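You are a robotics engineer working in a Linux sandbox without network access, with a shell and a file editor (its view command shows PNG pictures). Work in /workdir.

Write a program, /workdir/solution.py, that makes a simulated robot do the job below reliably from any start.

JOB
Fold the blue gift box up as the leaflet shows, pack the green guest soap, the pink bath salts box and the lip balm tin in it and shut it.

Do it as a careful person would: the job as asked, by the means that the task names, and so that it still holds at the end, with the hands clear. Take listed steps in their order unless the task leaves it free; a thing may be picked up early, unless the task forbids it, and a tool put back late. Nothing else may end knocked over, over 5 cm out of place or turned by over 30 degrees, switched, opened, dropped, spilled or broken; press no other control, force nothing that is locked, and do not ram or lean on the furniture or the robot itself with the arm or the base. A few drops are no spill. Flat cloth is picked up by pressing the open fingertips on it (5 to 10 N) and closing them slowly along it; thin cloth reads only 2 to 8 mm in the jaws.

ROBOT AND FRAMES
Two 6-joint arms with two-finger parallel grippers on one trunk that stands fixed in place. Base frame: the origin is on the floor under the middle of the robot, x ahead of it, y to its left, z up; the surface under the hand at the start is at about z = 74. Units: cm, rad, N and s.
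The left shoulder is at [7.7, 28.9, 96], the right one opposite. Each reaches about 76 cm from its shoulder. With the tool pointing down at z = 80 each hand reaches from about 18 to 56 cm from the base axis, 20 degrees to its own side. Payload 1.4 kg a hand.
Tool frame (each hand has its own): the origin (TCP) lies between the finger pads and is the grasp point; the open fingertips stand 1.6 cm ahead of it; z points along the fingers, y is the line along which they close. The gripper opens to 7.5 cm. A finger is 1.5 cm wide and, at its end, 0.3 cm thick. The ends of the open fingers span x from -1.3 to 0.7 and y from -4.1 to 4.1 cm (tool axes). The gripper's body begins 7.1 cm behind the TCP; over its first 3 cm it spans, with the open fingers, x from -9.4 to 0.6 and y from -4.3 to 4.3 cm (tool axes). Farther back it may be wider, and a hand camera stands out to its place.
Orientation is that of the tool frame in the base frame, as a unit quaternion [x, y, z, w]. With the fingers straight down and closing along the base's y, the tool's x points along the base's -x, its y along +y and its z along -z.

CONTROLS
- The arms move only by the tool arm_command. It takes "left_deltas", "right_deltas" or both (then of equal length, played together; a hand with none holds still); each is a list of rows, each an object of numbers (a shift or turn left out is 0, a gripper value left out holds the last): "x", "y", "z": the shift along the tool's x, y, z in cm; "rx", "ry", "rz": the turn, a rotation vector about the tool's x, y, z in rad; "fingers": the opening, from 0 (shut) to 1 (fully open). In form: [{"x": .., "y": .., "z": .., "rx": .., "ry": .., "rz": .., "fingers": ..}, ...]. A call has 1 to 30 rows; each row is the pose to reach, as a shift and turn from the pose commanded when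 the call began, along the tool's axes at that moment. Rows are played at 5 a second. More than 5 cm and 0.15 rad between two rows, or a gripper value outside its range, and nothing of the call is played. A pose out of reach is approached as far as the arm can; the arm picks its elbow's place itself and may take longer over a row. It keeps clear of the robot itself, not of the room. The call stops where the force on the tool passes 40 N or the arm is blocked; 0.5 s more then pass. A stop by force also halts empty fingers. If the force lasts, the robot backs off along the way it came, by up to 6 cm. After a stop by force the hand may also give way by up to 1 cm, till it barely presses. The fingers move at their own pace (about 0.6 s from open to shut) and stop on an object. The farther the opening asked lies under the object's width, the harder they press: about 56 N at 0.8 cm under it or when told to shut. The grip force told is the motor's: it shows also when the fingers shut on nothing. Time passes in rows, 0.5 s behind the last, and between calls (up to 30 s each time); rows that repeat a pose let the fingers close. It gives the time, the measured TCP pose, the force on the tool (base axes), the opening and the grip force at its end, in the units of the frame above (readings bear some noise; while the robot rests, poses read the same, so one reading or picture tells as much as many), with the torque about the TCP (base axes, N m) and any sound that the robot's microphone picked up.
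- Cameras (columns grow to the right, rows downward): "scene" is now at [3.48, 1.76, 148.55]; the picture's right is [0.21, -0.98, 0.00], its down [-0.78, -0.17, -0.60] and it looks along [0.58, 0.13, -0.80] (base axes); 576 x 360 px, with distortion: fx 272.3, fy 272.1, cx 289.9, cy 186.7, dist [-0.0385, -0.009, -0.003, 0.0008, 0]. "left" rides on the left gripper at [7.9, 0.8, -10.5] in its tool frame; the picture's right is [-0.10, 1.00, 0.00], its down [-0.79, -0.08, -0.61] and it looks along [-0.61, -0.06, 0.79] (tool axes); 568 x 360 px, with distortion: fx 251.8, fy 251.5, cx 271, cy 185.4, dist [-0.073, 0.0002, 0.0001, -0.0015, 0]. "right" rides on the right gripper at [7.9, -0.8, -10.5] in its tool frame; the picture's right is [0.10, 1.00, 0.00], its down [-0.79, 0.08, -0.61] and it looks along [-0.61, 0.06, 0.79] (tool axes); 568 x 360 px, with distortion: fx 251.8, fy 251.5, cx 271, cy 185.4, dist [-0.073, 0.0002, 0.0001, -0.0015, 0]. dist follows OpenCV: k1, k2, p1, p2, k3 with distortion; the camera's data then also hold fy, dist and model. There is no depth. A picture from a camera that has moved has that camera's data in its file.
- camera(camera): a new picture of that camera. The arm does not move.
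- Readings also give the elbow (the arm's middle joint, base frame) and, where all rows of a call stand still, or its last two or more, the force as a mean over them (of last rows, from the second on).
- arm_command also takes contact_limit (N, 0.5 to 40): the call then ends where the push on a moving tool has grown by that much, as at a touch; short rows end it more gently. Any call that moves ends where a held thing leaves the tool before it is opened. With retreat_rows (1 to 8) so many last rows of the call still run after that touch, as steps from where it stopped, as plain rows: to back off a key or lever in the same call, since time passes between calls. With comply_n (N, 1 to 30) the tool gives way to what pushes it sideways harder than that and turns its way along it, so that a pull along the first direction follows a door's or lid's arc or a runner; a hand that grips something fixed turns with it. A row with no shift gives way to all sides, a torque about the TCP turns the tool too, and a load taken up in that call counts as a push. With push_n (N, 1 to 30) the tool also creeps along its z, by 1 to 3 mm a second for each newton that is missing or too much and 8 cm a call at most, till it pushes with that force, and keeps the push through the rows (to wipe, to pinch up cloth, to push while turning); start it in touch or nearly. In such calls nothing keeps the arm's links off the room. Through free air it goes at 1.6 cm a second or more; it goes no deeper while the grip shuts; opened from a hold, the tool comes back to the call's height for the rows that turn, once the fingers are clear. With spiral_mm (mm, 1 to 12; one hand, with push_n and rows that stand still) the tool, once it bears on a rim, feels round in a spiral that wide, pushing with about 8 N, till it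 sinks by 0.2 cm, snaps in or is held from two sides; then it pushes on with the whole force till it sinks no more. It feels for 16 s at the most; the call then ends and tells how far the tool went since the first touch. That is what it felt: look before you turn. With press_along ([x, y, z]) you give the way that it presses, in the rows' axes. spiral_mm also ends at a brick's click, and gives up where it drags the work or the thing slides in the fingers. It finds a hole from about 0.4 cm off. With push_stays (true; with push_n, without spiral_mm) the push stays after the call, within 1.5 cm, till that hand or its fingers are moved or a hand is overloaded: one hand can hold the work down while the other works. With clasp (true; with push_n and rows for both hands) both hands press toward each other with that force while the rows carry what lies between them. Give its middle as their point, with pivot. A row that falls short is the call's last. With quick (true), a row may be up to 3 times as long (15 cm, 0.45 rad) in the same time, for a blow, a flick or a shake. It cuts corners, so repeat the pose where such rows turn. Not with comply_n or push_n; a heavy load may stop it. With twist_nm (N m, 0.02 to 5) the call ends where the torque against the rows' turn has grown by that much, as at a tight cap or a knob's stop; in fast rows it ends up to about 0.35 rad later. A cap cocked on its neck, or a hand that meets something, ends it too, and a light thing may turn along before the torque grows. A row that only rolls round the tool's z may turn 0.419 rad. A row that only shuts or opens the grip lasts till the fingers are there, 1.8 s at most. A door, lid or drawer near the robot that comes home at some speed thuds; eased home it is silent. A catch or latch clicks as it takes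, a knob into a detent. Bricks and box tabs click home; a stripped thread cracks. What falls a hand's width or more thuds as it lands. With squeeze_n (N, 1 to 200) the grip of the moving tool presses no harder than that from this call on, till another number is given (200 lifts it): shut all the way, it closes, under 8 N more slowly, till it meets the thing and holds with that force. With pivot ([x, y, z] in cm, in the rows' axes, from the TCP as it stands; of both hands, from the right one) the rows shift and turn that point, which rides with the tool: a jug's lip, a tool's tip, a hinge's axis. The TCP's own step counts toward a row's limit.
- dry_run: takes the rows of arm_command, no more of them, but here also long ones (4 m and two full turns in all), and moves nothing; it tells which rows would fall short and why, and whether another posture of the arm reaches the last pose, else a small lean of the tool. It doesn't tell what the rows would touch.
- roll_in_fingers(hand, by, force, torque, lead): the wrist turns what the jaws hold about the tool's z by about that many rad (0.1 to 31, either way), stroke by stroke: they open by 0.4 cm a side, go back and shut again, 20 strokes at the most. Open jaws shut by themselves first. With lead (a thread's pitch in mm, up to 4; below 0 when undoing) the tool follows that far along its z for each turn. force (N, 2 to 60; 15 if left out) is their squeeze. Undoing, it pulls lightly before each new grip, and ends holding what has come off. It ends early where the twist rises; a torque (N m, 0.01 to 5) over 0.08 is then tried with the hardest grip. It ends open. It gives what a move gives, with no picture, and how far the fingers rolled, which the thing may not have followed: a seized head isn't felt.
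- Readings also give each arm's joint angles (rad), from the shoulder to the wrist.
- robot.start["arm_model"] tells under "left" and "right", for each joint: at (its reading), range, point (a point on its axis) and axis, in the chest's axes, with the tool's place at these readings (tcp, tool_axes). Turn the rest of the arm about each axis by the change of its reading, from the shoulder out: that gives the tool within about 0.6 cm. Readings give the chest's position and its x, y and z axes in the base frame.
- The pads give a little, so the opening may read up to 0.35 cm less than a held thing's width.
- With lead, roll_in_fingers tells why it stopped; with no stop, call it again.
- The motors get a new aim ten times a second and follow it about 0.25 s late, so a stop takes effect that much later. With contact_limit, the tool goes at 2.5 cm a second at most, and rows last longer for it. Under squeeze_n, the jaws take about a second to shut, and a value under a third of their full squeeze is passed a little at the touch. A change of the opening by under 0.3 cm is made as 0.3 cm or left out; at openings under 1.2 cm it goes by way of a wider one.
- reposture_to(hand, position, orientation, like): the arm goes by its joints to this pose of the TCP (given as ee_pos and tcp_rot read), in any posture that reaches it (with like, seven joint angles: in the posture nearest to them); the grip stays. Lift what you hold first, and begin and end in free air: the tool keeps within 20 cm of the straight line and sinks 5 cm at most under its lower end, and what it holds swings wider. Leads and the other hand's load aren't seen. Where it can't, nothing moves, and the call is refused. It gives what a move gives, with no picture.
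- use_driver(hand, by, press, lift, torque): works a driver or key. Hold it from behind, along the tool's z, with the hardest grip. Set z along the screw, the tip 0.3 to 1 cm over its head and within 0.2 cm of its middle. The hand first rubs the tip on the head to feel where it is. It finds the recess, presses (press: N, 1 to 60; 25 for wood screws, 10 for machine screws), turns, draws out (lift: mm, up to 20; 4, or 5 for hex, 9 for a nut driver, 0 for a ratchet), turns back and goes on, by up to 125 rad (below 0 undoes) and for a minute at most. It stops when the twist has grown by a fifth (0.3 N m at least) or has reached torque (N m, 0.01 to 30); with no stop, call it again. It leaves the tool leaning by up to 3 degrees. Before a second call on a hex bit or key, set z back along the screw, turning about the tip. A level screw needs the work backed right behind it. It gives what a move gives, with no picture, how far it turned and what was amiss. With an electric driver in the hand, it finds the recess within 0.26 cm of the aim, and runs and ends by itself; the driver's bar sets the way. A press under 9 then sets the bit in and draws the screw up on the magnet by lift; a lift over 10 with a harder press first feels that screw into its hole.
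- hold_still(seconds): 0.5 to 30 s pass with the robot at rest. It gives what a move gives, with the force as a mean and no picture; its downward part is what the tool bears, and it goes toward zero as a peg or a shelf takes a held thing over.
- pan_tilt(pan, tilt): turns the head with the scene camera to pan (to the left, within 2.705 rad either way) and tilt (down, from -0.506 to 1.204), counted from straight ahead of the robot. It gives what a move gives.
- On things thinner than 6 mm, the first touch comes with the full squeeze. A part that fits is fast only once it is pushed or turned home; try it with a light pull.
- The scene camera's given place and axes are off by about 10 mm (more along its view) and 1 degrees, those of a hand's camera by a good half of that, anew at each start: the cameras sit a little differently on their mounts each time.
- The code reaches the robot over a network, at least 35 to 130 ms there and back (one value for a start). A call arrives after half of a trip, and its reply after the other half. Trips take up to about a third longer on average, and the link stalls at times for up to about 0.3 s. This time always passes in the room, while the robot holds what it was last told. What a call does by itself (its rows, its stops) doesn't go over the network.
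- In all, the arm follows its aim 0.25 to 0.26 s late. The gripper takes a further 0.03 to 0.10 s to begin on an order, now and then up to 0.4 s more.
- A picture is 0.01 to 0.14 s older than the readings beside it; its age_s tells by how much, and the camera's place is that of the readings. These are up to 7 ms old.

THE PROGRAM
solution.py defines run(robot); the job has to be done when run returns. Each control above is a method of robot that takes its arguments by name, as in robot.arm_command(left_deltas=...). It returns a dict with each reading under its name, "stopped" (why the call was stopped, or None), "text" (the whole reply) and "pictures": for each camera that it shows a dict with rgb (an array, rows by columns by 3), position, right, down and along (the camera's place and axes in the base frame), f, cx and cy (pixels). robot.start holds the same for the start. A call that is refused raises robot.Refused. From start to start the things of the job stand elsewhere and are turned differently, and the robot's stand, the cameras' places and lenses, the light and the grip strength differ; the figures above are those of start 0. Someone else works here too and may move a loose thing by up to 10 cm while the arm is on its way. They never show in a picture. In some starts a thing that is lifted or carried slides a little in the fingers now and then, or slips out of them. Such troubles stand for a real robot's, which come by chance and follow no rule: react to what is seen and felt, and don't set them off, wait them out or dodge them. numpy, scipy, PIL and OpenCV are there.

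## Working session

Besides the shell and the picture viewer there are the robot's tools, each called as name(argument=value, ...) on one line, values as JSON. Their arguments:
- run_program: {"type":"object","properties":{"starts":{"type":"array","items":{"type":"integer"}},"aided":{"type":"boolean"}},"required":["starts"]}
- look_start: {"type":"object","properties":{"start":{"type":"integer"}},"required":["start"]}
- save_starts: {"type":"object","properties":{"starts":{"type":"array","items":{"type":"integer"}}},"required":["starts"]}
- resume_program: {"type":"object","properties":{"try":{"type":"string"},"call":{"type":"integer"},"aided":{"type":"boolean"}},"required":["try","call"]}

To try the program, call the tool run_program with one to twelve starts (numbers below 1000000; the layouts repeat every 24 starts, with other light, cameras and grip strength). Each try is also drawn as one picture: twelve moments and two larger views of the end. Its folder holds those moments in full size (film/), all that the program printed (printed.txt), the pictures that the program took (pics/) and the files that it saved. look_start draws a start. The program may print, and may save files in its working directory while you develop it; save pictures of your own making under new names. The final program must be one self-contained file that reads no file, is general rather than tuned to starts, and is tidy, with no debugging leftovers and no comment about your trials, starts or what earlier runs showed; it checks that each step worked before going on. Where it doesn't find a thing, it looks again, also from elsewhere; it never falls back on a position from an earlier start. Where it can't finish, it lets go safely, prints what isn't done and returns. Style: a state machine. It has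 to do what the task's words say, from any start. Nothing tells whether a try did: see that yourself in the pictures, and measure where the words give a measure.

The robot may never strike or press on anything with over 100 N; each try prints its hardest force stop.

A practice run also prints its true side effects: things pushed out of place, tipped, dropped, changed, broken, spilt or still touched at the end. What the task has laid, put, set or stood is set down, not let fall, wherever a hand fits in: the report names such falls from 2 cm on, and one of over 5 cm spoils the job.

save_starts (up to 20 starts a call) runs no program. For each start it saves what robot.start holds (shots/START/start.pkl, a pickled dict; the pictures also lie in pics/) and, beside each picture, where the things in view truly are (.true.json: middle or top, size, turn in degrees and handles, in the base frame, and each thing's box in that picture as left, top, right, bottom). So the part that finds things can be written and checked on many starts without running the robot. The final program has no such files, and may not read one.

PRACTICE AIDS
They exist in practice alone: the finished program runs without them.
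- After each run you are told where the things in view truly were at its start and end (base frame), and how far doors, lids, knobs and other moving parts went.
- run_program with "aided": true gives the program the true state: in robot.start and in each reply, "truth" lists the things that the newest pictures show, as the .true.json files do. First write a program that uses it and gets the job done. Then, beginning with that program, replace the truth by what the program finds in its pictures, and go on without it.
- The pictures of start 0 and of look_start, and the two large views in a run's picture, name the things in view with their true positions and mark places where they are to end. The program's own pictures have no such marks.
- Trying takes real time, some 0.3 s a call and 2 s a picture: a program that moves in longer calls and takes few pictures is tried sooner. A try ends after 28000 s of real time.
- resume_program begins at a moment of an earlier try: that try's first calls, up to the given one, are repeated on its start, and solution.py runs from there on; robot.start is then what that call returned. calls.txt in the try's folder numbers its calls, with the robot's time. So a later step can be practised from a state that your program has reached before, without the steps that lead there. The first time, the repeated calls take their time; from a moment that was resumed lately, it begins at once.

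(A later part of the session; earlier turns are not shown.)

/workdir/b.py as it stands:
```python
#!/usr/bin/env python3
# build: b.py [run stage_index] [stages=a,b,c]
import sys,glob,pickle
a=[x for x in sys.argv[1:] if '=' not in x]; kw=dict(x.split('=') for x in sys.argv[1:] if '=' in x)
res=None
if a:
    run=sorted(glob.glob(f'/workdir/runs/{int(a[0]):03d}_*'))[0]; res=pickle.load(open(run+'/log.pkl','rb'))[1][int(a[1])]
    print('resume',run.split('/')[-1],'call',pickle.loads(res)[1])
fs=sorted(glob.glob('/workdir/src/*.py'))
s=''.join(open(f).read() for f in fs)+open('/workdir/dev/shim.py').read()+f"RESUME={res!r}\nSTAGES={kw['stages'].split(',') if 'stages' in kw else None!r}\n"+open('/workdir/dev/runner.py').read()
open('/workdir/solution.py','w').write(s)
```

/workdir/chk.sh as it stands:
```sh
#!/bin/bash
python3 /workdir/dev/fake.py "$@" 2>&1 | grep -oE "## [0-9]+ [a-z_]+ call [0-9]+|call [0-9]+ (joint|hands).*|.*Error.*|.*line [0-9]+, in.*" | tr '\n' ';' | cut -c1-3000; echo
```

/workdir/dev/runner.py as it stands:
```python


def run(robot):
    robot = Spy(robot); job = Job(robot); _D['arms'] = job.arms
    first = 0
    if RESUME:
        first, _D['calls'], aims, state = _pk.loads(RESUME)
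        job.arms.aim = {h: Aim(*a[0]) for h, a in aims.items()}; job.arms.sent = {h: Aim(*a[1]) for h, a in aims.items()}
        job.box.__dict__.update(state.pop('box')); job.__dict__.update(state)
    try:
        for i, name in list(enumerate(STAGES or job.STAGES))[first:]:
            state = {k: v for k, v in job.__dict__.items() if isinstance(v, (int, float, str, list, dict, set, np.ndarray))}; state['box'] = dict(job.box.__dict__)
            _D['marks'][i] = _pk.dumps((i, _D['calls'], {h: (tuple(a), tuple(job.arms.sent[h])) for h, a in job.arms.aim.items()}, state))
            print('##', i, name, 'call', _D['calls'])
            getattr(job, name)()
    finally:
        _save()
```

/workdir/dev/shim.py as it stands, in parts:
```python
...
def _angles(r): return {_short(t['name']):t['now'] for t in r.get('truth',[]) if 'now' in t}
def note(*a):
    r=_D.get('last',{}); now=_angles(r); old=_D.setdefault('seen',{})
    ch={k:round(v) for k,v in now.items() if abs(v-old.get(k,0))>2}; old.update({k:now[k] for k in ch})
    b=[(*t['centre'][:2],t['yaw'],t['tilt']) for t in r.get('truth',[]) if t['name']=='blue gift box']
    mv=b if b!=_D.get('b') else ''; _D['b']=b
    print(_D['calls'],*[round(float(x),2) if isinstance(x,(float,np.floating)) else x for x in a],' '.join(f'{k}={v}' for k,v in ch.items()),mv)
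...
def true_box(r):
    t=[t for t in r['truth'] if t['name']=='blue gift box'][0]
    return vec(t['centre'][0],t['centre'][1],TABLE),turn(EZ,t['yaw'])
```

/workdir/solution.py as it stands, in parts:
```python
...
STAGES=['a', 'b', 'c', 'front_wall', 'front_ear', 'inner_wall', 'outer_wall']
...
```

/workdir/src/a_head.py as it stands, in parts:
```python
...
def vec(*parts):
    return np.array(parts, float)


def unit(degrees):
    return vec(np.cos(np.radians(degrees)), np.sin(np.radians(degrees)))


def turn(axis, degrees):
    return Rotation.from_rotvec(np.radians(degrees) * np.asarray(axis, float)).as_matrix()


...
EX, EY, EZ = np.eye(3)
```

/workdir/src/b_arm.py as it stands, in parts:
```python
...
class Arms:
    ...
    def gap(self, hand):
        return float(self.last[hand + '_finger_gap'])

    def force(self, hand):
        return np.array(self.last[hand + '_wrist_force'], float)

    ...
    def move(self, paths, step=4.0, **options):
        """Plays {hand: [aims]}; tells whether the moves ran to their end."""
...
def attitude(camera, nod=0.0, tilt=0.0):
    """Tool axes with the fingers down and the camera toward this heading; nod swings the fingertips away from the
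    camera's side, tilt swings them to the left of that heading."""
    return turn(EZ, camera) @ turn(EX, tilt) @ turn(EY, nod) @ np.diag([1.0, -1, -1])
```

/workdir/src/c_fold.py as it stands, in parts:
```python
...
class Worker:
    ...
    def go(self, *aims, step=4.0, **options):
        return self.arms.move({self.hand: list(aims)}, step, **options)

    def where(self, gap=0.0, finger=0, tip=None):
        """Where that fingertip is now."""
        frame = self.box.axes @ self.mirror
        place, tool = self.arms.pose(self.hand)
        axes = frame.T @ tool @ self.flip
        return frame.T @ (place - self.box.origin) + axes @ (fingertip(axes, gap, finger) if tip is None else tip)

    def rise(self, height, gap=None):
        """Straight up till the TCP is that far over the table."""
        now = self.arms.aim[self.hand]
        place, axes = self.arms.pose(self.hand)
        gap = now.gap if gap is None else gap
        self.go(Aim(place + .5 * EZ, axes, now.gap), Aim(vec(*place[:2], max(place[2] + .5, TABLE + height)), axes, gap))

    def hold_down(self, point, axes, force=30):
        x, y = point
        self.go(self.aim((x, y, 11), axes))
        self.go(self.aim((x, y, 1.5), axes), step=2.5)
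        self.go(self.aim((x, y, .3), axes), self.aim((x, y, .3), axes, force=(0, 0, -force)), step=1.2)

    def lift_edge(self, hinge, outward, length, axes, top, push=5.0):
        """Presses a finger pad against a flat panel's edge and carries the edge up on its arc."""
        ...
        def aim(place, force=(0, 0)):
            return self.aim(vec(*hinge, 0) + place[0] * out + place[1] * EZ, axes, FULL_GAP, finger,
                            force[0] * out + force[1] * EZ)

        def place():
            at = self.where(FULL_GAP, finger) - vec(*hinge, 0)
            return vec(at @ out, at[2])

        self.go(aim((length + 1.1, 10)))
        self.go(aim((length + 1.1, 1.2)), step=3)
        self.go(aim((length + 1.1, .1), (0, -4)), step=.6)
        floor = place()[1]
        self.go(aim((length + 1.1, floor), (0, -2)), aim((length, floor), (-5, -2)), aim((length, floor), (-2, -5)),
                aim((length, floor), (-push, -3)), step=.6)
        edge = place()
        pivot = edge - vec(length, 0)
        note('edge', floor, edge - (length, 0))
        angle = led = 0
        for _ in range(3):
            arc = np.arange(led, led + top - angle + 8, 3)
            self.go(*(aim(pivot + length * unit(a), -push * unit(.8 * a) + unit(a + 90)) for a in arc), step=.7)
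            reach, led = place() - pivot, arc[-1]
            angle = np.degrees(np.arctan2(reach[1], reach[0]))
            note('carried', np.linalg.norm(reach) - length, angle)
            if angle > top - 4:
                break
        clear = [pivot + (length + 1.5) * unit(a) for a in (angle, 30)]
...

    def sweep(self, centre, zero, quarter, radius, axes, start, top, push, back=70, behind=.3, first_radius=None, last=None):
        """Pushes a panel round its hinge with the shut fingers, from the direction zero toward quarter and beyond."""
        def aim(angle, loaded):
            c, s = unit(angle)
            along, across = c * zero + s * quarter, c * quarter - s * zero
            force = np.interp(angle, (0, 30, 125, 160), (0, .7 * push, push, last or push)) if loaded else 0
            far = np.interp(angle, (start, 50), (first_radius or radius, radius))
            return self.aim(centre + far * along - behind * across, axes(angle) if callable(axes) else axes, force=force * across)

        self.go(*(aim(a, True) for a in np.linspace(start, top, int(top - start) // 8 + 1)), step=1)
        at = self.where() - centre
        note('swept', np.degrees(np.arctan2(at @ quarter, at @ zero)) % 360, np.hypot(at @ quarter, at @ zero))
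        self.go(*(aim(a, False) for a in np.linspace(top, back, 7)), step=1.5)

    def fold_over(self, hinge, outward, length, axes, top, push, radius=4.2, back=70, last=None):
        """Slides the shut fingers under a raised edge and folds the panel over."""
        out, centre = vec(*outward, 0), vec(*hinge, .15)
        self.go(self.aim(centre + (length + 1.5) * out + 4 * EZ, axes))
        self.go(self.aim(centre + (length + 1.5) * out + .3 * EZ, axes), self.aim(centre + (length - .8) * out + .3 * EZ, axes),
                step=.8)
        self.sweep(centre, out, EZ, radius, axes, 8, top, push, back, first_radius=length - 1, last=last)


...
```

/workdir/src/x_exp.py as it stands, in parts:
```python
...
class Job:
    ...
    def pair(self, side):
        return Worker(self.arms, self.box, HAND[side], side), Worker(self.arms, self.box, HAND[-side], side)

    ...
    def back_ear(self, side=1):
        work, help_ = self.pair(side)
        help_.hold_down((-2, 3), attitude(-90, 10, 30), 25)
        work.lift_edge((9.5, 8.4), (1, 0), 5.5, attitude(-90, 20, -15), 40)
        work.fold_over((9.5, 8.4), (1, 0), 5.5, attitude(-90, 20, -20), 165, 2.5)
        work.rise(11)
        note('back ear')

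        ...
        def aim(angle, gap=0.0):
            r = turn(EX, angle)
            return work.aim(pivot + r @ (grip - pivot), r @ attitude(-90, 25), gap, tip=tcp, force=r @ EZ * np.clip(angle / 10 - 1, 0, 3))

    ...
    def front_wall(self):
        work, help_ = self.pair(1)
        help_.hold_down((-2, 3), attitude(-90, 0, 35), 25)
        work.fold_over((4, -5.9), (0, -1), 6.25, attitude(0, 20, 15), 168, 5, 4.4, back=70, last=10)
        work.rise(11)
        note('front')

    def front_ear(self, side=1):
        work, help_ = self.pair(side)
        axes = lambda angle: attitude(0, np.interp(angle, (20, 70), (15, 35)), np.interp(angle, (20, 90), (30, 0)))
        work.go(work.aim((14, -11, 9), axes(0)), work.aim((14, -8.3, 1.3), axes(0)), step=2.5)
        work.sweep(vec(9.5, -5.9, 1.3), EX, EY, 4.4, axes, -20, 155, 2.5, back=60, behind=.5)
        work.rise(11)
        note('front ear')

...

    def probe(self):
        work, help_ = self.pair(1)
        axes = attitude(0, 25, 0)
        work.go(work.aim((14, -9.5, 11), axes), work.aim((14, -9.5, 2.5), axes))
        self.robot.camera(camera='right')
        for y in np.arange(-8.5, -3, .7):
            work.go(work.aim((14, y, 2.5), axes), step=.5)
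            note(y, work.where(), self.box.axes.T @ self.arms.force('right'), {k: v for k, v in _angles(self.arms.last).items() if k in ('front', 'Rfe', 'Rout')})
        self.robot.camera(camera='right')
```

resume_program(try="031_start9", call=32, aided=true)

```text
start 9: the program ran to its end; ended at 147 s after 31 calls; force stops 0; side effects: gift box is still touched; picture: runs/034_start9/film.png
truly, at the start (base frame, cm): blue gift box middle [39.8, 12.2, 74.1], turned -88.0 degrees; green guest soap middle [39.4, -25.8, 75.4], turned 126.0 degrees; blue gift box inside top [40.2, 12.2, 74.3], turned -88.0 degrees; pink bath salts box middle [45.7, -21.2, 75.4], turned 126.0 degrees; lip balm tin middle [51.9, -16.6, 75.3], turned 126.0 degrees; blue gift box front wall middle [30.8, 11.8, 74.1], turned to 0.0 degrees (shut 90.0, open 0.0); blue gift box right inner wall middle [40.6, -7.7, 74.1], turned to 0.0 degrees (shut 90.0, open 0.0); wooden gift tray middle [45.7, -21.2, 74.5], turned 126.0 degrees; blue gift box right front ear middle [31.4, -0.3, 74.1], turned to -0.0 degrees (shut 90.0, open 0.0); blue gift box left front ear middle [30.4, 23.9, 74.1], turned to -0.0 degrees (shut 90.0, open 0.0); blue gift box right wall top middle [40.5, -4.3, 74.1], turned to 0.0 degrees (shut 90.0, open 0.0); blue gift box right outer wall middle [40.3, -0.8, 74.1], turned to -0.0 degrees (shut 90.0, open 0.0); blue gift box left outer wall middle [39.2, 25.2, 74.1], turned to -0.0 degrees (shut 90.0, open 0.0); blue gift box back wall middle [48.8, 12.6, 74.1], turned to -0.0 degrees (shut 90.0, open 0.0); blue gift box left wall top middle [39.1, 28.7, 74.1], turned to 0.0 degrees (shut 90.0, open 0.0); blue gift box right back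 ear middle [49.2, 0.5, 74.1], turned to 0.0 degrees (shut 90.0, open 0.0)
truly, at the end (base frame, cm): blue gift box middle [40.1, 13.3, 74.1], turned -92.0 degrees; green guest soap middle [39.4, -25.8, 75.4], turned 126.0 degrees; blue gift box inside top [40.5, 13.2, 74.3], turned -92.0 degrees; pink bath salts box middle [45.7, -21.2, 75.4], turned 126.0 degrees; lip balm tin middle [51.9, -16.6, 75.3], turned 126.0 degrees; blue gift box back wall middle [49.1, 12.9, 74.1], turned to 0.0 degrees (shut 90.0, open 0.0); blue gift box front wall middle [33.5, 13.5, 77.2], turned to 76.9 degrees (shut 90.0, open 0.0); blue gift box left outer wall middle [40.6, 26.2, 74.2], turned to 0.5 degrees (shut 90.0, open 0.0); blue gift box left back ear middle [49.4, 25.0, 74.2], turned to 0.3 degrees (shut 90.0, open 0.0); blue gift box right front ear middle [35.1, 2.3, 77.6], turned to 51.9 degrees (shut 90.0, open 0.0); blue gift box left front ear middle [33.5, 25.6, 77.0], turned to -9.2 degrees (shut 90.0, open 0.0); blue gift box right back ear middle [48.6, 3.2, 76.8], turned to 85.6 degrees (shut 90.0, open 0.0); blue gift box right outer wall middle [39.6, 0.3, 74.1], turned to 0.0 degrees (shut 90.0, open 0.0); blue gift box left wall top middle [40.7, 29.7, 74.2], turned to -0.0 degrees (shut 90.0, open 0.0); blue gift box right wall top middle [39.4, -3.2, 74.2], turned to 0.1 degrees (shut 90.0, open 0.0); blue gift box lid middle [58.0, 12.6, 74.2], turned to -0.0 degrees (shut 90.0, open 0.0)
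truly, parts that move: blue gift box front wall turns from 90 (shut) to 0 (open) degrees: 0 at the start, 0 to 145.5 on the way, 76.9 at the end; blue gift box right inner wall turns from 90 (shut) to 0 (open) degrees: 0 at the start, 0 to 0.8 on the way, 0.1 at the end; blue gift box right front ear turns from 90 (shut) to 0 (open) degrees: -0 at the start, -23.1 to 98.3 on the way, 51.9 at the end; blue gift box left front ear turns from 90 (shut) to 0 (open) degrees: -0 at the start, -23.1 to 0.7 on the way, -9.2 at the end; blue gift box right wall top turns from 90 (shut) to 0 (open) degrees: 0 at the start, -0.1 to 0.7 on the way, 0.1 at the end; blue gift box right outer wall turns from 90 (shut) to 0 (open) degrees: -0 at the start, -0 to 0.4 on the way, 0 at the end; blue gift box left outer wall turns from 90 (shut) to 0 (open) degrees: -0 at the start, -0 to 0.6 on the way, 0.5 at the end; blue gift box back wall turns from 90 (shut) to 0 (open) degrees: -0 at the start, -0.3 to -0 on the way, 0 at the end
## 3 front_wall call 32
38 swept 151.04 4.72 front=146 Rfe=-23 Lfe=-23 Rbe=86 [(40.1, 12.7, -90.0, 0)]
40 front front=78 Rfe=-9 Lfe=-9 
## 4 front_ear call 40
42 swept 42.82 0.65 Rfe=98 front=92 [(40.1, 13.3, -92.0, 0)]
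44 front ear Rfe=52 front=77 
## 5 inner_wall call 44
48 edge -0.14 [-0.77 -0.03]  
49 carried -0.96 82.4  
53 swept 179.2 3.55  
55 inner  
## 6 outer_wall call 55
59 edge 0.03 [-2.82  0.5 ]  
60 carried -0.9 79.74  
62 outer
```

```bash
cd /workdir; python3 - <<'E'
s=open('src/x_exp.py').read()
i=s.index('    def probe(self):')
s=s[:i]+'''    def probe(self):
        work, help_ = self.pair(1)
        help_.hold_down((-2, 3), attitude(-90, 0, 35), 25)
        axes = attitude(0, 20, 15); centre = vec(4, -5.9, .15)
        work.go(work.aim((4, -13.5, 4), axes))
        work.go(work.aim((4, -13.5, .4), axes), work.aim((4, -11.3, .4), axes), step=.8)
        def a(th, f):
            c, s = unit(th); along, across = vec(0, -c, s), vec(0, s, c)
            return work.aim(centre + 4.5 * along - .3 * across, axes, force=f * across)
        def show(t): print(t, {k: v for k, v in _angles(self.arms.last).items() if k in ('front', 'Rfe', 'Lfe')}, self.box.axes.T @ self.arms.force('right'))
        work.go(*(a(t, 3) for t in range(10, 60, 8)), step=1)
        for top, f, wait in ((110, 4, 0), (110, 4, 0), (110, 4, 20), (140, 5, 0), (140, 5, 20), (155, 10, 0), (165, 16, 0), (170, 22, 0)):
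            work.go(*(a(t, f if t > 125 else 4) for t in np.linspace(60, top, 10)), step=1); show(f'top {top} {f}')
            if wait: self.arms.last = self.robot.hold_still(seconds=wait); show('  held')
            work.go(*(a(t, 0) for t in np.linspace(top, 35, 8)), step=1.5); show('  rest')
        self.arms.last = self.robot.hold_still(seconds=20); show('  later')
'''
open('src/x_exp.py','w').write(s)
E
./b.py 31 3 stages=a,b,c,probe
```

```text
resume 031_start9 call 32
```

resume_program(try="031_start9", call=32, aided=true)

```text
start 9: the program ran to its end; ended at 197 s after 26 calls; force stops 0; side effects: gift box is still touched; picture: runs/035_start9/film.png
truly, at the start (base frame, cm): blue gift box middle [39.8, 12.2, 74.1], turned -88.0 degrees; green guest soap middle [39.4, -25.8, 75.4], turned 126.0 degrees; blue gift box inside top [40.2, 12.2, 74.3], turned -88.0 degrees; pink bath salts box middle [45.7, -21.2, 75.4], turned 126.0 degrees; lip balm tin middle [51.9, -16.6, 75.3], turned 126.0 degrees; blue gift box front wall middle [30.8, 11.8, 74.1], turned to 0.0 degrees (shut 90.0, open 0.0); blue gift box right inner wall middle [40.6, -7.7, 74.1], turned to 0.0 degrees (shut 90.0, open 0.0); wooden gift tray middle [45.7, -21.2, 74.5], turned 126.0 degrees; blue gift box right front ear middle [31.4, -0.3, 74.1], turned to -0.0 degrees (shut 90.0, open 0.0); blue gift box left front ear middle [30.4, 23.9, 74.1], turned to -0.0 degrees (shut 90.0, open 0.0); blue gift box right wall top middle [40.5, -4.3, 74.1], turned to 0.0 degrees (shut 90.0, open 0.0); blue gift box right outer wall middle [40.3, -0.8, 74.1], turned to -0.0 degrees (shut 90.0, open 0.0); blue gift box left outer wall middle [39.2, 25.2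, 74.1], turned to -0.0 degrees (shut 90.0, open 0.0); blue gift box back wall middle [48.8, 12.6, 74.1], turned to -0.0 degrees (shut 90.0, open 0.0); blue gift box left wall top middle [39.1, 28.7, 74.1], turned to 0.0 degrees (shut 90.0, open 0.0); blue gift box right back ear middle [49.2, 0.5, 74.1], turned to 0.0 degrees (shut 90.0, open 0.0)
truly, at the end (base frame, cm): blue gift box middle [40.1, 12.7, 74.1], turned -90.0 degrees; green guest soap middle [39.4, -25.8, 75.4], turned 126.0 degrees; blue gift box inside top [40.5, 12.7, 74.3], turned -90.0 degrees; pink bath salts box middle [45.7, -21.2, 75.4], turned 126.0 degrees; lip balm tin middle [51.9, -16.6, 75.3], turned 126.0 degrees; blue gift box front wall middle [34.5, 12.7, 77.3], turned to 94.9 degrees (shut 90.0, open 0.0); blue gift box back wall middle [49.2, 12.7, 74.1], turned to 0.0 degrees (shut 90.0, open 0.0); blue gift box right front ear middle [32.7, 1.3, 77.3], turned to -42.1 degrees (shut 90.0, open 0.0); blue gift box left outer wall middle [40.1, 25.7, 74.2], turned to 0.0 degrees (shut 90.0, open 0.0); blue gift box left back ear middle [49.0, 24.8, 74.2], turned to 0.1 degrees (shut 90.0, open 0.0); blue gift box left front ear middle [32.7, 24.2, 77.3], turned to -42.1 degrees (shut 90.0, open 0.0); blue gift box right back ear middle [49.0, 3.0, 76.8], turned to 85.7 degrees (shut 90.0, open 0.0); blue gift box right outer wall middle [40.1, -0.3, 74.2], turned to 0.0 degrees (shut 90.0, open 0.0); blue gift box left wall top middle [40.1, 29.2, 74.2], turned to -0.0 degrees (shut 90.0, open 0.0); blue gift box lid middle [58.0, 12.7, 74.2], turned to -0.0 degrees (shut 90.0, open 0.0); blue gift box right wall top middle [40.1, -3.8, 74.2], turned to -0.0 degrees (shut 90.0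, open 0.0)
truly, parts that move: blue gift box front wall turns from 90 (shut) to 0 (open) degrees: 0 at the start, 0 to 161.8 on the way, 94.9 at the end; blue gift box right inner wall turns from 90 (shut) to 0 (open) degrees: 0 at the start, 0 to 0 on the way, -0 at the end; blue gift box right front ear turns from 90 (shut) to 0 (open) degrees: -0 at the start, -78.9 to -0 on the way, -42.1 at the end; blue gift box left front ear turns from 90 (shut) to 0 (open) degrees: -0 at the start, -78.9 to 0.7 on the way, -42.1 at the end; blue gift box right wall top turns from 90 (shut) to 0 (open) degrees: 0 at the start, 0 to 0 on the way, -0 at the end; blue gift box right outer wall turns from 90 (shut) to 0 (open) degrees: -0 at the start, -0 to 0.1 on the way, 0 at the end; blue gift box left outer wall turns from 90 (shut) to 0 (open) degrees: -0 at the start, -0 to 0.6 on the way, 0 at the end; blue gift box back wall turns from 90 (shut) to 0 (open) degrees: -0 at the start, -0.3 to -0 on the way, 0 at the end
## 3 probe call 32
top 110 4 {'front': 99.3, 'Rfe': 0.0, 'Lfe': 0.7} [-0.68 -2.38  1.1 ]
  rest {'front': 48.4, 'Rfe': 0.0, 'Lfe': 0.7} [ 2.48 -0.59  0.  ]
top 110 4 {'front': 103.3, 'Rfe': 0.0, 'Lfe': 0.7} [-0.05 -4.3   2.1 ]
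  rest {'front': 52.1, 'Rfe': 0.0, 'Lfe': 0.7} [-1.59  0.36 -0.2 ]
top 110 4 {'front': 105.8, 'Rfe': 0.0, 'Lfe': 0.7} [ 0.47 -3.82  1.8 ]
  held {'front': 106.7, 'Rfe': 0.0, 'Lfe': 0.7} [-0.04 -4.1   2.1 ]
  rest {'front': 62.4, 'Rfe': 0.0, 'Lfe': 0.7} [0.62 0.48 0.1 ]
top 140 5 {'front': 134.2, 'Rfe': -0.2, 'Lfe': -0.2} [ 0.13 -1.91  3.5 ]
  rest {'front': 69.4, 'Rfe': -0.2, 'Lfe': -0.2} [ 0.89 -0.33 -0.1 ]
top 140 5 {'front': 134.9, 'Rfe': -1.0, 'Lfe': -1.0} [-0.  -2.9  3.7]
  held {'front': 135.3, 'Rfe': -1.9, 'Lfe': -1.9} [-0.35 -1.39  3.4 ]
  rest {'front': 80.4, 'Rfe': -1.4, 'Lfe': -1.4} [ 1.69 -0.46  1.1 ]
top 155 10 {'front': 143.2, 'Rfe': -17.2, 'Lfe': -17.2} [-0.09 -5.3  10.1 ]
  rest {'front': 82.5, 'Rfe': -4.7, 'Lfe': -4.7} [0.31 0.39 0.3 ]
top 165 16 {'front': 155.1, 'Rfe': -55.4, 'Lfe': -55.4} [ 1.5  -2.75 14.5 ]
  rest {'front': 89.0, 'Rfe': -33.6, 'Lfe': -33.6} [0.02 0.6  0.6 ]
top 170 22 {'front': 161.8, 'Rfe': -78.9, 'Lfe': -78.9} [ 2.18 -3.58 22.3 ]
  rest {'front': 94.9, 'Rfe': -42.1, 'Lfe': -42.1} [ 0.47 -0.92  0.  ]
  later {'front': 94.9, 'Rfe': -42.1, 'Lfe': -42.1} [0.1 0.1 0.7]
```

```bash
cd /workdir; python3 - <<'E'
s=open('src/c_fold.py').read()
s=s.replace("first_radius=None, last=None):","first_radius=None, last=None, dwell=0):").replace("back=70, last=None):","back=70, last=None, dwell=0):").replace("last=last)","last=last, dwell=dwell)")
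s=s.replace("        at = self.where() - centre\n","        if dwell: self.arms.last = self.arms.robot.hold_still(seconds=dwell)\n        at = self.where() - centre\n")
open('src/c_fold.py','w').write(s)
s=open('src/x_exp.py').read()
s=s.replace("168, 5, 4.4, back=70, last=10)","155, 4.5, 4.5, back=70, last=9, dwell=20)")
i=s.index('    def probe(self):')
s=s[:i]+'''    def probe(self):
        work, help_ = self.pair(1)
        axes = lambda angle: attitude(0, np.interp(angle, (20, 70), (15, 40)), np.interp(angle, (20, 90), (25, 0)))
        def a(th, f):
            c, s = unit(th); along, across = vec(c, s, 0), vec(-s, c, 0)
            return work.aim(vec(9.5, -5.9, np.interp(th, (0, 150), (1, 3))) + 4.5 * along - .5 * across, axes(th), force=f * across)
        def show(t): print(t, work.where() - (9.5, -5.9, 0), {k: v for k, v in _angles(self.arms.last).items() if k in ('front', 'Rfe', 'Rout')}, self.box.axes.T @ self.arms.force('right'))
        work.go(work.aim((14, -11, 9), axes(0)), a(-35, 0), step=2.5)
        for t in range(-15, 160, 15):
            work.go(a(t, 2.5 * (t > 0)), step=1); show(t)
            if t in (90, 150): self.robot.camera(camera='right')
        self.arms.last = self.robot.hold_still(seconds=15)
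        work.go(*(a(t, 0) for t in np.linspace(150, 60, 8)), step=1.5); show('  rest')
'''
open('src/x_exp.py','w').write(s)
E
./b.py 31 3 stages=a,b,c,front_wall,probe
```

```text
resume 031_start9 call 32
```

resume_program(try="031_start9", call=32, aided=true)

```text
start 9: the program ran to its end; ended at 139 s after 26 calls; force stops 0; side effects: gift box is still touched; picture: runs/036_start9/film.png
truly, at the start (base frame, cm): blue gift box middle [39.8, 12.2, 74.1], turned -88.0 degrees; green guest soap middle [39.4, -25.8, 75.4], turned 126.0 degrees; blue gift box inside top [40.2, 12.2, 74.3], turned -88.0 degrees; pink bath salts box middle [45.7, -21.2, 75.4], turned 126.0 degrees; lip balm tin middle [51.9, -16.6, 75.3], turned 126.0 degrees; blue gift box front wall middle [30.8, 11.8, 74.1], turned to 0.0 degrees (shut 90.0, open 0.0); blue gift box right inner wall middle [40.6, -7.7, 74.1], turned to 0.0 degrees (shut 90.0, open 0.0); wooden gift tray middle [45.7, -21.2, 74.5], turned 126.0 degrees; blue gift box right front ear middle [31.4, -0.3, 74.1], turned to -0.0 degrees (shut 90.0, open 0.0); blue gift box left front ear middle [30.4, 23.9, 74.1], turned to -0.0 degrees (shut 90.0, open 0.0); blue gift box right wall top middle [40.5, -4.3, 74.1], turned to 0.0 degrees (shut 90.0, open 0.0); blue gift box right outer wall middle [40.3, -0.8, 74.1], turned to -0.0 degrees (shut 90.0, open 0.0); blue gift box left outer wall middle [39.2, 25.2, 74.1], turned to -0.0 degrees (shut 90.0, open 0.0); blue gift box back wall middle [48.8, 12.6, 74.1], turned to -0.0 degrees (shut 90.0, open 0.0); blue gift box left wall top middle [39.1, 28.7, 74.1], turned to 0.0 degrees (shut 90.0, open 0.0); blue gift box right back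 ear middle [49.2, 0.5, 74.1], turned to 0.0 degrees (shut 90.0, open 0.0)
truly, at the end (base frame, cm): blue gift box middle [40.1, 12.7, 74.1], turned -90.0 degrees; green guest soap middle [39.4, -25.8, 75.4], turned 126.0 degrees; blue gift box inside top [40.5, 12.7, 74.3], turned -90.0 degrees; pink bath salts box middle [45.7, -21.2, 75.4], turned 126.0 degrees; lip balm tin middle [51.9, -16.6, 75.3], turned 126.0 degrees; blue gift box right outer wall middle [40.1, -0.3, 74.2], turned to 0.0 degrees (shut 90.0, open 0.0); blue gift box right front ear middle [35.7, 3.4, 77.9], turned to 94.2 degrees (shut 90.0, open 0.0); blue gift box right wall top middle [40.1, -3.8, 74.2], turned to -0.0 degrees (shut 90.0, open 0.0); blue gift box back wall middle [49.1, 12.7, 74.1], turned to 0.0 degrees (shut 90.0, open 0.0); blue gift box right inner wall middle [40.1, -7.2, 74.2], turned to -0.0 degrees (shut 90.0, open 0.0); blue gift box front wall middle [33.2, 12.7, 77.1], turned to 71.1 degrees (shut 90.0, open 0.0); blue gift box left outer wall middle [40.1, 25.7, 74.2], turned to 0.0 degrees (shut 90.0, open 0.0); blue gift box left back ear middle [49.0, 24.8, 74.2], turned to 0.1 degrees (shut 90.0, open 0.0); blue gift box right back ear middle [49.0, 3.0, 76.8], turned to 85.8 degrees (shut 90.0, open 0.0); blue gift box left front ear middle [33.1, 24.9, 77.0], turned to -3.2 degrees (shut 90.0, open 0.0); blue gift box left wall top middle [40.1, 29.2, 74.2], turned to -0.0 degrees (shut 90.0, open 0.0)
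truly, parts that move: blue gift box front wall turns from 90 (shut) to 0 (open) degrees: 0 at the start, 0 to 142.2 on the way, 71.1 at the end; blue gift box right inner wall turns from 90 (shut) to 0 (open) degrees: 0 at the start, 0 to 0 on the way, -0 at the end; blue gift box right front ear turns from 90 (shut) to 0 (open) degrees: -0 at the start, -16 to 157.3 on the way, 94.2 at the end; blue gift box left front ear turns from 90 (shut) to 0 (open) degrees: -0 at the start, -16 to 0.7 on the way, -3.2 at the end; blue gift box right wall top turns from 90 (shut) to 0 (open) degrees: 0 at the start, 0 to 0 on the way, -0 at the end; blue gift box right outer wall turns from 90 (shut) to 0 (open) degrees: -0 at the start, -0 to 0.1 on the way, 0 at the end; blue gift box left outer wall turns from 90 (shut) to 0 (open) degrees: -0 at the start, -0 to 0.6 on the way, 0 at the end; blue gift box back wall turns from 90 (shut) to 0 (open) degrees: -0 at the start, -0.3 to -0 on the way, 0 at the end
## 3 front_wall call 32
39 swept 147.64 4.91 front=142 Rfe=-16 Lfe=-16 Rbe=86 [(40.1, 12.7, -90.0, 0)]
41 front front=85 Rfe=-3 Lfe=-3 
## 4 probe call 41
-15 [ 4.18 -1.58  0.99] {'Rfe': -3.2, 'Rout': 0.0, 'front': 84.7} [ 0.57 -0.82  0.3 ]
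0 [ 4.63 -0.56  0.94] {'Rfe': -3.2, 'Rout': 0.0, 'front': 84.7} [ 0.05 -1.5   0.8 ]
15 [4.19 1.25 1.26] {'Rfe': 21.2, 'Rout': 0.0, 'front': 84.7} [-0.84 -1.07 -0.1 ]
30 [3.83 2.08 1.41] {'Rfe': 33.2, 'Rout': 0.0, 'front': 88.5} [-1.04 -1.26 -1.1 ]
45 [2.99 3.31 2.02] {'Rfe': 54.0, 'Rout': 0.0, 'front': 92.4} [ 1.96 -1.27  0.8 ]
60 [1.78 4.51 2.59] {'Rfe': 75.1, 'Rout': 0.0, 'front': 90.4} [ 1.14 -1.84  0.  ]
75 [0.62 4.68 2.75] {'Rfe': 88.8, 'Rout': 0.0, 'front': 85.4} [ 1.26 -1.14  0.5 ]
90 [-0.52  4.7   2.73] {'Rfe': 102.2, 'Rout': 0.0, 'front': 82.4} [ 1.43 -2.05 -0.3 ]
105 [-1.59  4.24  2.84] {'Rfe': 115.1, 'Rout': 0.0, 'front': 80.0} [ 0.8  -0.03 -0.6 ]
120 [-2.46  3.48  2.86] {'Rfe': 128.0, 'Rout': 0.0, 'front': 77.7} [-0.26  1.01  1.2 ]
135 [-3.4   2.46  2.86] {'Rfe': 143.2, 'Rout': 0.0, 'front': 74.3} [0.44 1.09 0.1 ]
150 [-4.01  1.3   2.72] {'Rfe': 156.6, 'front': 70.3, 'Rout': 0.0} [ 0.94  1.07 -0.2 ]
  rest [2.77 3.6  1.8 ] {'Rfe': 94.2, 'Rout': 0.0, 'front': 71.1} [-0.75  1.53 -1.2 ]
```

```bash
cd /workdir; python3 - <<'E'
s=open('src/c_fold.py').read()
a=s.index("        self.go(aim((length + 1.1, 10)))"); b=s.index("        pivot = edge - vec(length, 0)")
s=s[:a]+'''        start = length + 1.6
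        self.go(aim((start, 10)))
        self.go(aim((start, 1.4)), step=3)
        self.go(aim((start, .1), (0, -4)), step=.6)
        floor = place()[1]
        edge = vec(length, floor)
        self.go(aim((start, floor), (0, -2)), aim(edge, (-push, -2)), step=.6)
        for _ in range(4):
            before, edge = edge, vec(place()[0], floor)
            self.go(aim(edge, (-2, -5)), aim(edge, (-push, -3)), aim(edge, (-push, -1.5)), step=.6)
            if abs(place()[0] - edge[0]) < .15:
                break
        edge = place()
'''+s[b:]
s=s.replace("note('edge', floor, edge - (length, 0))","note('edge', _, floor, edge - (length, 0))")
open('src/c_fold.py','w').write(s)
s=open('src/x_exp.py').read()
a=s.index("    def front_ear("); b=s.index("    STAGES")
s=s[:a]+'''    def see(self):
        self.box.origin, self.box.axes = true_box(self.arms.last)

    def front_ear(self, side=1):
        work, help_ = self.pair(side)
        self.see()

        def aim(angle, force=0.0):
            c, s = unit(angle)
            along, across = vec(c, s, 0), vec(-s, c, 0)
            axes = attitude(0, np.interp(angle, (20, 70), (15, 40)), np.interp(angle, (20, 90), (25, 0)))
            height = np.interp(angle, (0, 70, 140), (1, 1.8, 1.2))
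            return work.aim(vec(9.5, -5.9, height) + 4.2 * along - .5 * across, axes, force=force * across)

        work.go(work.aim((14, -10.5, 9), attitude(0, 15, 25)), aim(-35), step=2.5)
        work.go(*(aim(a, 1.5 * (a > 0)) for a in range(-20, 141, 10)), step=1)
        self.arms.last = self.robot.hold_still(seconds=10)
        note('ear held', work.where() - (9.5, -5.9, 0))
        work.go(*(aim(a) for a in range(130, 49, -10)), step=1.5)
        work.rise(11)
        note('front ear')

    def inner_wall(self, side=1):
        work, help_ = self.pair(side)
        self.see()
        shift = work.lift_edge((16.5, 0), (1, 0), 6.4, attitude(-90, 10, -15), 58)[0]
        work.fold_over((16.5 + shift, 0), (1, 0), 6.4, attitude(-90, 10, -20), 170, 3, back=80, dwell=15)
        work.rise(11)
        note('inner')

    def outer_wall(self, side=1):
        work, help_ = self.pair(side)
        self.see()
        work.lift_edge((9.83, 0), (1, 0), 6.6, attitude(-90, 20, -20), 60)
        work.rise(14)
        note('outer')
        self.robot.camera(camera='scene')

'''+s[b:]
open('src/x_exp.py','w').write(s)
E
./b.py 36 4
```

```text
resume 036_start9 call 41
```

resume_program(try="036_start9", call=41, aided=true)

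```text
start 9: the program ran to its end; ended at 203 s after 32 calls; force stops 0; side effects: gift box is still touched; picture: runs/037_start9/film.png
truly, at the start (base frame, cm): blue gift box middle [39.8, 12.2, 74.1], turned -88.0 degrees; green guest soap middle [39.4, -25.8, 75.4], turned 126.0 degrees; blue gift box inside top [40.2, 12.2, 74.3], turned -88.0 degrees; pink bath salts box middle [45.7, -21.2, 75.4], turned 126.0 degrees; lip balm tin middle [51.9, -16.6, 75.3], turned 126.0 degrees; blue gift box front wall middle [30.8, 11.8, 74.1], turned to 0.0 degrees (shut 90.0, open 0.0); blue gift box right inner wall middle [40.6, -7.7, 74.1], turned to 0.0 degrees (shut 90.0, open 0.0); wooden gift tray middle [45.7, -21.2, 74.5], turned 126.0 degrees; blue gift box right front ear middle [31.4, -0.3, 74.1], turned to -0.0 degrees (shut 90.0, open 0.0); blue gift box left front ear middle [30.4, 23.9, 74.1], turned to -0.0 degrees (shut 90.0, open 0.0); blue gift box right wall top middle [40.5, -4.3, 74.1], turned to 0.0 degrees (shut 90.0, open 0.0); blue gift box right outer wall middle [40.3, -0.8, 74.1], turned to -0.0 degrees (shut 90.0, open 0.0); blue gift box left outer wall middle [39.2, 25.2, 74.1], turned to -0.0 degrees (shut 90.0, open 0.0); blue gift box back wall middle [48.8, 12.6, 74.1], turned to -0.0 degrees (shut 90.0, open 0.0); blue gift box left wall top middle [39.1, 28.7, 74.1], turned to 0.0 degrees (shut 90.0, open 0.0); blue gift box right back ear middle [49.2, 0.5, 74.1], turned to 0.0 degrees (shut 90.0, open 0.0)
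truly, at the end (base frame, cm): blue gift box middle [40.3, 13.0, 74.1], turned -90.0 degrees; green guest soap middle [39.4, -25.8, 75.4], turned 126.0 degrees; blue gift box inside top [40.7, 13.0, 74.3], turned -90.0 degrees; pink bath salts box middle [45.7, -21.2, 75.4], turned 126.0 degrees; lip balm tin middle [51.9, -16.6, 75.3], turned 126.0 degrees; blue gift box back wall middle [49.4, 13.0, 74.1], turned to 0.0 degrees (shut 90.0, open 0.0); blue gift box front wall middle [33.4, 12.9, 77.1], turned to 72.4 degrees (shut 90.0, open 0.0); blue gift box left outer wall middle [40.2, 26.0, 74.2], turned to 0.7 degrees (shut 90.0, open 0.0); blue gift box left back ear middle [49.1, 25.1, 74.2], turned to 1.3 degrees (shut 90.0, open 0.0); blue gift box left front ear middle [33.2, 25.0, 77.0], turned to -3.1 degrees (shut 90.0, open 0.0); blue gift box right back ear middle [49.3, 3.3, 76.8], turned to 85.7 degrees (shut 90.0, open 0.0); blue gift box left wall top middle [40.2, 29.4, 74.2], turned to -0.0 degrees (shut 90.0, open 0.0); blue gift box right outer wall middle [40.4, 0.0, 74.1], turned to 0.0 degrees (shut 90.0, open 0.0); blue gift box lid middle [58.2, 13.1, 74.2], turned to -0.0 degrees (shut 90.0, open 0.0); blue gift box right front ear middle [34.0, 0.8, 77.2], turned to 10.3 degrees (shut 90.0, open 0.0); blue gift box left inner wall middle [40.1, 32.9, 74.3], turned to -0.0 degrees (shut 90.0, open 0.0)
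truly, parts that move: blue gift box front wall turns from 90 (shut) to 0 (open) degrees: 0 at the start, 0 to 142.2 on the way, 72.4 at the end; blue gift box right inner wall turns from 90 (shut) to 0 (open) degrees: 0 at the start, -0.6 to 15.3 on the way, 0.1 at the end; blue gift box right front ear turns from 90 (shut) to 0 (open) degrees: -0 at the start, -16 to 23.7 on the way, 10.3 at the end; blue gift box left front ear turns from 90 (shut) to 0 (open) degrees: -0 at the start, -16 to 0.7 on the way, -3.1 at the end; blue gift box right wall top turns from 90 (shut) to 0 (open) degrees: 0 at the start, 0 to 99.4 on the way, 16.7 at the end; blue gift box right outer wall turns from 90 (shut) to 0 (open) degrees: -0 at the start, -5 to 3.4 on the way, 0 at the end; blue gift box left outer wall turns from 90 (shut) to 0 (open) degrees: -0 at the start, -0 to 1.7 on the way, 0.7 at the end; blue gift box back wall turns from 90 (shut) to 0 (open) degrees: -0 at the start, -0.3 to -0 on the way, 0 at the end
## 4 front_ear call 41
44 ear held [ 1.03 -0.49  0.74] Rfe=20 Rout=-4 front=105 Rtop=4 Lfe=-3 Rbe=86 [(40.2, 12.9, -90.0, 1)]
46 front ear Rfe=10 front=85 Rout=0 Rtop=1 [(40.3, 12.9, -89.0, 0)]
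## 5 inner_wall call 46
51 edge 0 -0.11 [-0.07  0.02]  
52 carried 0.19 56.43 Rin=15 Rtop=42 
57 swept 109.91 0.51 Rin=3 Rtop=99 front=82 
59 inner front=72 Rtop=57 [(40.3, 12.9, -90.0, 0)]
## 6 outer_wall call 59
67 edge 3 -0.02 [-13.41   1.38] Rtop=17 
68   !! right hand out of reach, approached as f row 25 (row 25: the arm would meet the other arm; short by 0.4 cm and 0.017 rad)
68 carried 0.99 15.86  
69   !! right hand out of reach, approached as f row 1 (row 1: the arm would meet the other arm; short by 0.7 cm and 0.017 rad)
69 carried 0.98 15.88  
70   !! right hand out of reach, approached as f row 1 (row 1: the arm would meet the other arm; short by 0.7 cm and 0.0 rad)
70 carried 0.98 15.88  
71   !! right hand out of reach, approached as f row 1 (row 1: the arm would meet the other arm; short by 0.4 cm and 0.035 rad)
72 outer  [(40.3, 13.0, -90.0, 0)]
```

```bash
cd /workdir; python3 - <<'E'
s=open('src/x_exp.py').read()
a=s.index("    def front_ear("); b=s.index("    def inner_wall")
s=s[:a]+'''    def front_ear(self, side=1):
        work, help_ = self.pair(side)
        self.see()
        lean, tcp = turn(EX, 7), vec(0, 0, 0)

        def aim(angle, gap=0.0, up=0.0, twist=None):
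            r = lean @ turn(EZ, angle)
            axes = lean @ attitude(180 + (angle if twist is None else twist))
            return work.aim(vec(9.5, -5.9, .15) + r @ vec(3.6, 0, 4.4) + up * EZ, axes, gap, tip=tcp)

        work.go(aim(5, 4.5, 6, 25))
        work.go(aim(5, 4.5, 0, 25), step=2)
        work.go(aim(10, 2, 0, 25), aim(25), aim(25), step=1)
        note('ear pinched', work.where(tip=tcp), self.arms.gap(work.hand))
        work.go(*(aim(a) for a in range(30, 146, 10)), step=1.5)
        self.arms.last = self.robot.hold_still(seconds=10)
        note('ear held', work.where(tip=tcp) - (9.5, -5.9, 0))
        self.robot.camera(camera='scene')
        work.go(*(aim(a) for a in range(135, 84, -10)), step=1.5)
        work.go(aim(85, 3), aim(85, 3, 6), step=2)
        note('front ear')

'''+s[b:]
s=s.replace("help_.hold_down((-2, 3), attitude(-90, 0, 35), 25)\n        work.fold_over","help_.hold_down((-4, 3), attitude(-90, 0, 35), 25)\n        work.fold_over")
s=s.replace("        for _ in range(4):","        for _ in range(3):")
open('src/x_exp.py','w').write(s)
E
./b.py 31 3; ./chk.sh 39.8 12.2
```

```text
resume 031_start9 call 32
## 0 look call 0;## 1 back_ear call 5;## 2 tip_base call 20;call 28 hands 1.9 body body;call 29 hands 2.1 body body;## 3 front_wall call 33;## 4 front_ear call 42;## 5 inner_wall call 50;## 6 outer_wall call 63;
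```

resume_program(try="031_start9", call=32, aided=true)

```text
start 9: the program ran to its end; ended at 197 s after 39 calls; force stops 0; side effects: gift box is still touched; picture: runs/038_start9/film.png
truly, at the start (base frame, cm): blue gift box middle [39.8, 12.2, 74.1], turned -88.0 degrees; green guest soap middle [39.4, -25.8, 75.4], turned 126.0 degrees; blue gift box inside top [40.2, 12.2, 74.3], turned -88.0 degrees; pink bath salts box middle [45.7, -21.2, 75.4], turned 126.0 degrees; lip balm tin middle [51.9, -16.6, 75.3], turned 126.0 degrees; blue gift box front wall middle [30.8, 11.8, 74.1], turned to 0.0 degrees (shut 90.0, open 0.0); blue gift box right inner wall middle [40.6, -7.7, 74.1], turned to 0.0 degrees (shut 90.0, open 0.0); wooden gift tray middle [45.7, -21.2, 74.5], turned 126.0 degrees; blue gift box right front ear middle [31.4, -0.3, 74.1], turned to -0.0 degrees (shut 90.0, open 0.0); blue gift box left front ear middle [30.4, 23.9, 74.1], turned to -0.0 degrees (shut 90.0, open 0.0); blue gift box right wall top middle [40.5, -4.3, 74.1], turned to 0.0 degrees (shut 90.0, open 0.0); blue gift box right outer wall middle [40.3, -0.8, 74.1], turned to -0.0 degrees (shut 90.0, open 0.0); blue gift box left outer wall middle [39.2, 25.2, 74.1], turned to -0.0 degrees (shut 90.0, open 0.0); blue gift box back wall middle [48.8, 12.6, 74.1], turned to -0.0 degrees (shut 90.0, open 0.0); blue gift box left wall top middle [39.1, 28.7, 74.1], turned to 0.0 degrees (shut 90.0, open 0.0); blue gift box right back ear middle [49.2, 0.5, 74.1], turned to 0.0 degrees (shut 90.0, open 0.0)
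truly, at the end (base frame, cm): blue gift box middle [40.1, 12.8, 74.1], turned -90.0 degrees; green guest soap middle [39.4, -25.8, 75.4], turned 126.0 degrees; blue gift box inside top [40.5, 12.8, 74.3], turned -90.0 degrees; pink bath salts box middle [45.7, -21.2, 75.4], turned 126.0 degrees; lip balm tin middle [51.9, -16.6, 75.3], turned 126.0 degrees; blue gift box right inner wall middle [40.0, 0.0, 80.5], turned to 6.4 degrees (shut 90.0, open 0.0); blue gift box back wall middle [49.1, 12.7, 74.1], turned to 0.0 degrees (shut 90.0, open 0.0); blue gift box left outer wall middle [40.1, 25.8, 74.2], turned to 0.2 degrees (shut 90.0, open 0.0); blue gift box front wall middle [33.6, 12.8, 77.2], turned to 79.5 degrees (shut 90.0, open 0.0); blue gift box left back ear middle [49.0, 24.9, 74.2], turned to 0.2 degrees (shut 90.0, open 0.0); blue gift box right wall top middle [40.0, -2.2, 77.9], turned to 90.3 degrees (shut 90.0, open 0.0); blue gift box left front ear middle [33.3, 24.9, 77.1], turned to -7.8 degrees (shut 90.0, open 0.0); blue gift box right front ear middle [36.1, 2.9, 77.6], turned to 81.6 degrees (shut 90.0, open 0.0); blue gift box left wall top middle [40.1, 29.3, 74.2], turned to -0.0 degrees (shut 90.0, open 0.0); blue gift box right outer wall middle [40.0, 0.3, 75.9], turned to 33.0 degrees (shut 90.0, open 0.0); blue gift box right back ear middle [48.9, 3.1, 76.8], turned to 85.7 degrees (shut 90.0, open 0.0)
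truly, parts that move: blue gift box front wall turns from 90 (shut) to 0 (open) degrees: 0 at the start, 0 to 143.5 on the way, 79.5 at the end; blue gift box right inner wall turns from 90 (shut) to 0 (open) degrees: 0 at the start, 0 to 19.7 on the way, 6.4 at the end; blue gift box right front ear turns from 90 (shut) to 0 (open) degrees: -0 at the start, -19.9 to 137.5 on the way, 81.6 at the end; blue gift box left front ear turns from 90 (shut) to 0 (open) degrees: -0 at the start, -19.9 to 0.7 on the way, -7.8 at the end; blue gift box right wall top turns from 90 (shut) to 0 (open) degrees: 0 at the start, 0 to 154.4 on the way, 90.3 at the end; blue gift box right outer wall turns from 90 (shut) to 0 (open) degrees: -0 at the start, -0 to 71.1 on the way, 33 at the end; blue gift box left outer wall turns from 90 (shut) to 0 (open) degrees: -0 at the start, -0 to 0.6 on the way, 0.2 at the end; blue gift box back wall turns from 90 (shut) to 0 (open) degrees: -0 at the start, -0.3 to -0 on the way, 0 at the end
## 3 front_wall call 32
39 swept 148.96 4.82 front=144 Rfe=-20 Lfe=-20 Rbe=86 [(40.1, 12.7, -90.0, 0)]
41 front front=86 Rfe=-8 Lfe=-8 
## 4 front_ear call 41
44 ear pinched [13.17 -5.25  4.42] 0.22 Rfe=23 front=81 
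46 ear held [-2.34  1.86  4.87] Rfe=138 
49 front ear Rfe=82 
## 5 inner_wall call 49
54 edge 0 -0.11 [-0.12 -0.02]  
55 carried 0.21 56.97 Rin=20 Rtop=38 [(40.1, 12.8, -90.0, 0)]
60 swept 165.82 3.98 Rin=13 Rtop=154 Rfe=101 
62 inner Rin=7 Rtop=93 Rfe=82 
## 6 outer_wall call 62
67 edge 0 -0.24 [-0.14 -0.08] Rtop=95 Rfe=89 
68 carried -0.2 67.34 Rtop=90 Rout=71 Rfe=85 
70 outer Rfe=82 Rout=33
```

```bash
cd /workdir; ./m.py 38 3 1.5 scene 1: crop=110,60,430,260
```

```text
1 (1440, 300)
```

View /tmp/m.png

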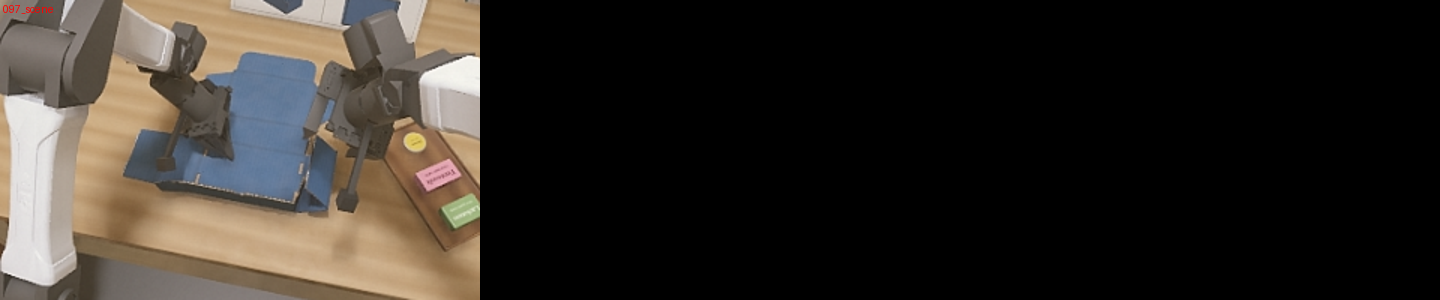

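```bash
cd /workdir; python3 - <<'E'
s=open('src/x_exp.py').read()
s=s.replace('''        help_.hold_down((-2, 3), attitude(-90, 10, 30), 25)
        work.lift_edge((9.5, 8.4), (1, 0), 5.5, attitude(-90, 20, -15), 40)
        work.fold_over((9.5, 8.4), (1, 0), 5.5, attitude(-90, 20, -20), 165, 2.5)
''','''        self.see()
        help_.hold_down((-2, 3), attitude(-90, 10 if side > 0 else 25, 30 if side > 0 else 25), 25)
        shift = work.lift_edge((9.5, 8.4), (1, 0), 5.5, attitude(-90, 20, -15), 40)[0]
        work.fold_over((9.5 + shift, 8.4), (1, 0), 5.5, attitude(-90, 20, -20), 150, 2.2, 4, dwell=10)
''')
s=s.replace('''        work.go(aim(85, 3), aim(85, 3, 6), step=2)
''','''        lean = turn(EX, -1)
        work.go(aim(85), step=1)
        work.go(aim(85, 3), aim(85, 3, 6), step=2)
''')
a=s.index("    STAGES"); 
s=s[:a]+'''    def left_side(self):
        self.pair(1)[1].rise(12)
        self.arms.move({'left': [self.pair(-1)[0].aim((20, 4, 14), attitude(-90, 20, -15))]})
        self.back_ear(-1)
        self.front_ear(-1)
        self.inner_wall(-1)

    def right_outer(self):
        work, help_ = self.pair(1)
        self.see()
        work.rise(12)
        work.go(work.aim((20, 0, 14), attitude(-90, 20, -20)))
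        help_.hold_down((-2, 2), attitude(-90, 25, 22), 25)
        work.lift_edge((9.83, 0), (1, 0), 6.6, attitude(-90, 20, -20), 70)
        work.rise(14)
        note('outer')

    def back_wall(self):
        work, help_ = self.pair(-1)
        self.see()
        work.rise(12)
        pivot, grip, tcp = vec(0, 5.9, .15), vec(9.6, 9.6, 3.7), vec(0, 0, 0)

        def aim(angle, gap=0.0, push=0.0, down=0.0, up=0.0):
            r = turn(EX, angle)
            arm = r @ (grip - pivot)
            return work.aim(pivot + arm + up * EZ, attitude(-90, np.interp(angle, (0, 40), (3, 43))), gap, tip=tcp,
                            force=push * np.cross(EX, arm) / np.linalg.norm(arm) - down * EZ)

        work.go(aim(0, 4.5, up=7))
        help_.hold_down((-3, 0), attitude(-90, 35, 0), 25)
        work.go(aim(0, 4.5), step=2)
        work.go(aim(0), aim(0), squeeze_n=20)
        note('pinched', self.arms.gap(work.hand), self.arms.last[work.hand + '_gripper_force'])
        for a in range(10, 111, 10):
            work.go(aim(a, 0, 2 if a <= 40 else 6), step=1)
            w = work.where(tip=tcp) - pivot
            note(a, w, np.degrees(np.arctan2(w[2], w[1])) - 44, self.box.axes.T @ self.arms.force('left'))
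        self.robot.camera(camera='scene')

    STAGES = ['look', 'back_ear', 'tip_base', 'front_wall', 'front_ear', 'inner_wall', 'left_side', 'right_outer', 'back_wall']
'''
open('src/x_exp.py','w').write(s)
E
./b.py 38 4; ./chk.sh 40.1 12.7
```

```text
resume 038_start9 call 41
## 0 look call 0;## 1 back_ear call 5;## 2 tip_base call 21;call 29 hands 1.9 body body;call 30 hands 2.1 body body;## 3 front_wall call 34;## 4 front_ear call 43;## 5 inner_wall call 52;## 6 left_side call 65;call 87 hands 0.1 j6 j6;call 90 hands 0.9 j6 j6;## 7 right_outer call 105;## 8 back_wall call 118;  File "/workdir/dev/fake.py", line 40, in <module>;  File "/workdir/solution.py", line 486, in run;  File "/workdir/solution.py", line 432, in back_wall;KeyError: 'left_gripper_force';
```

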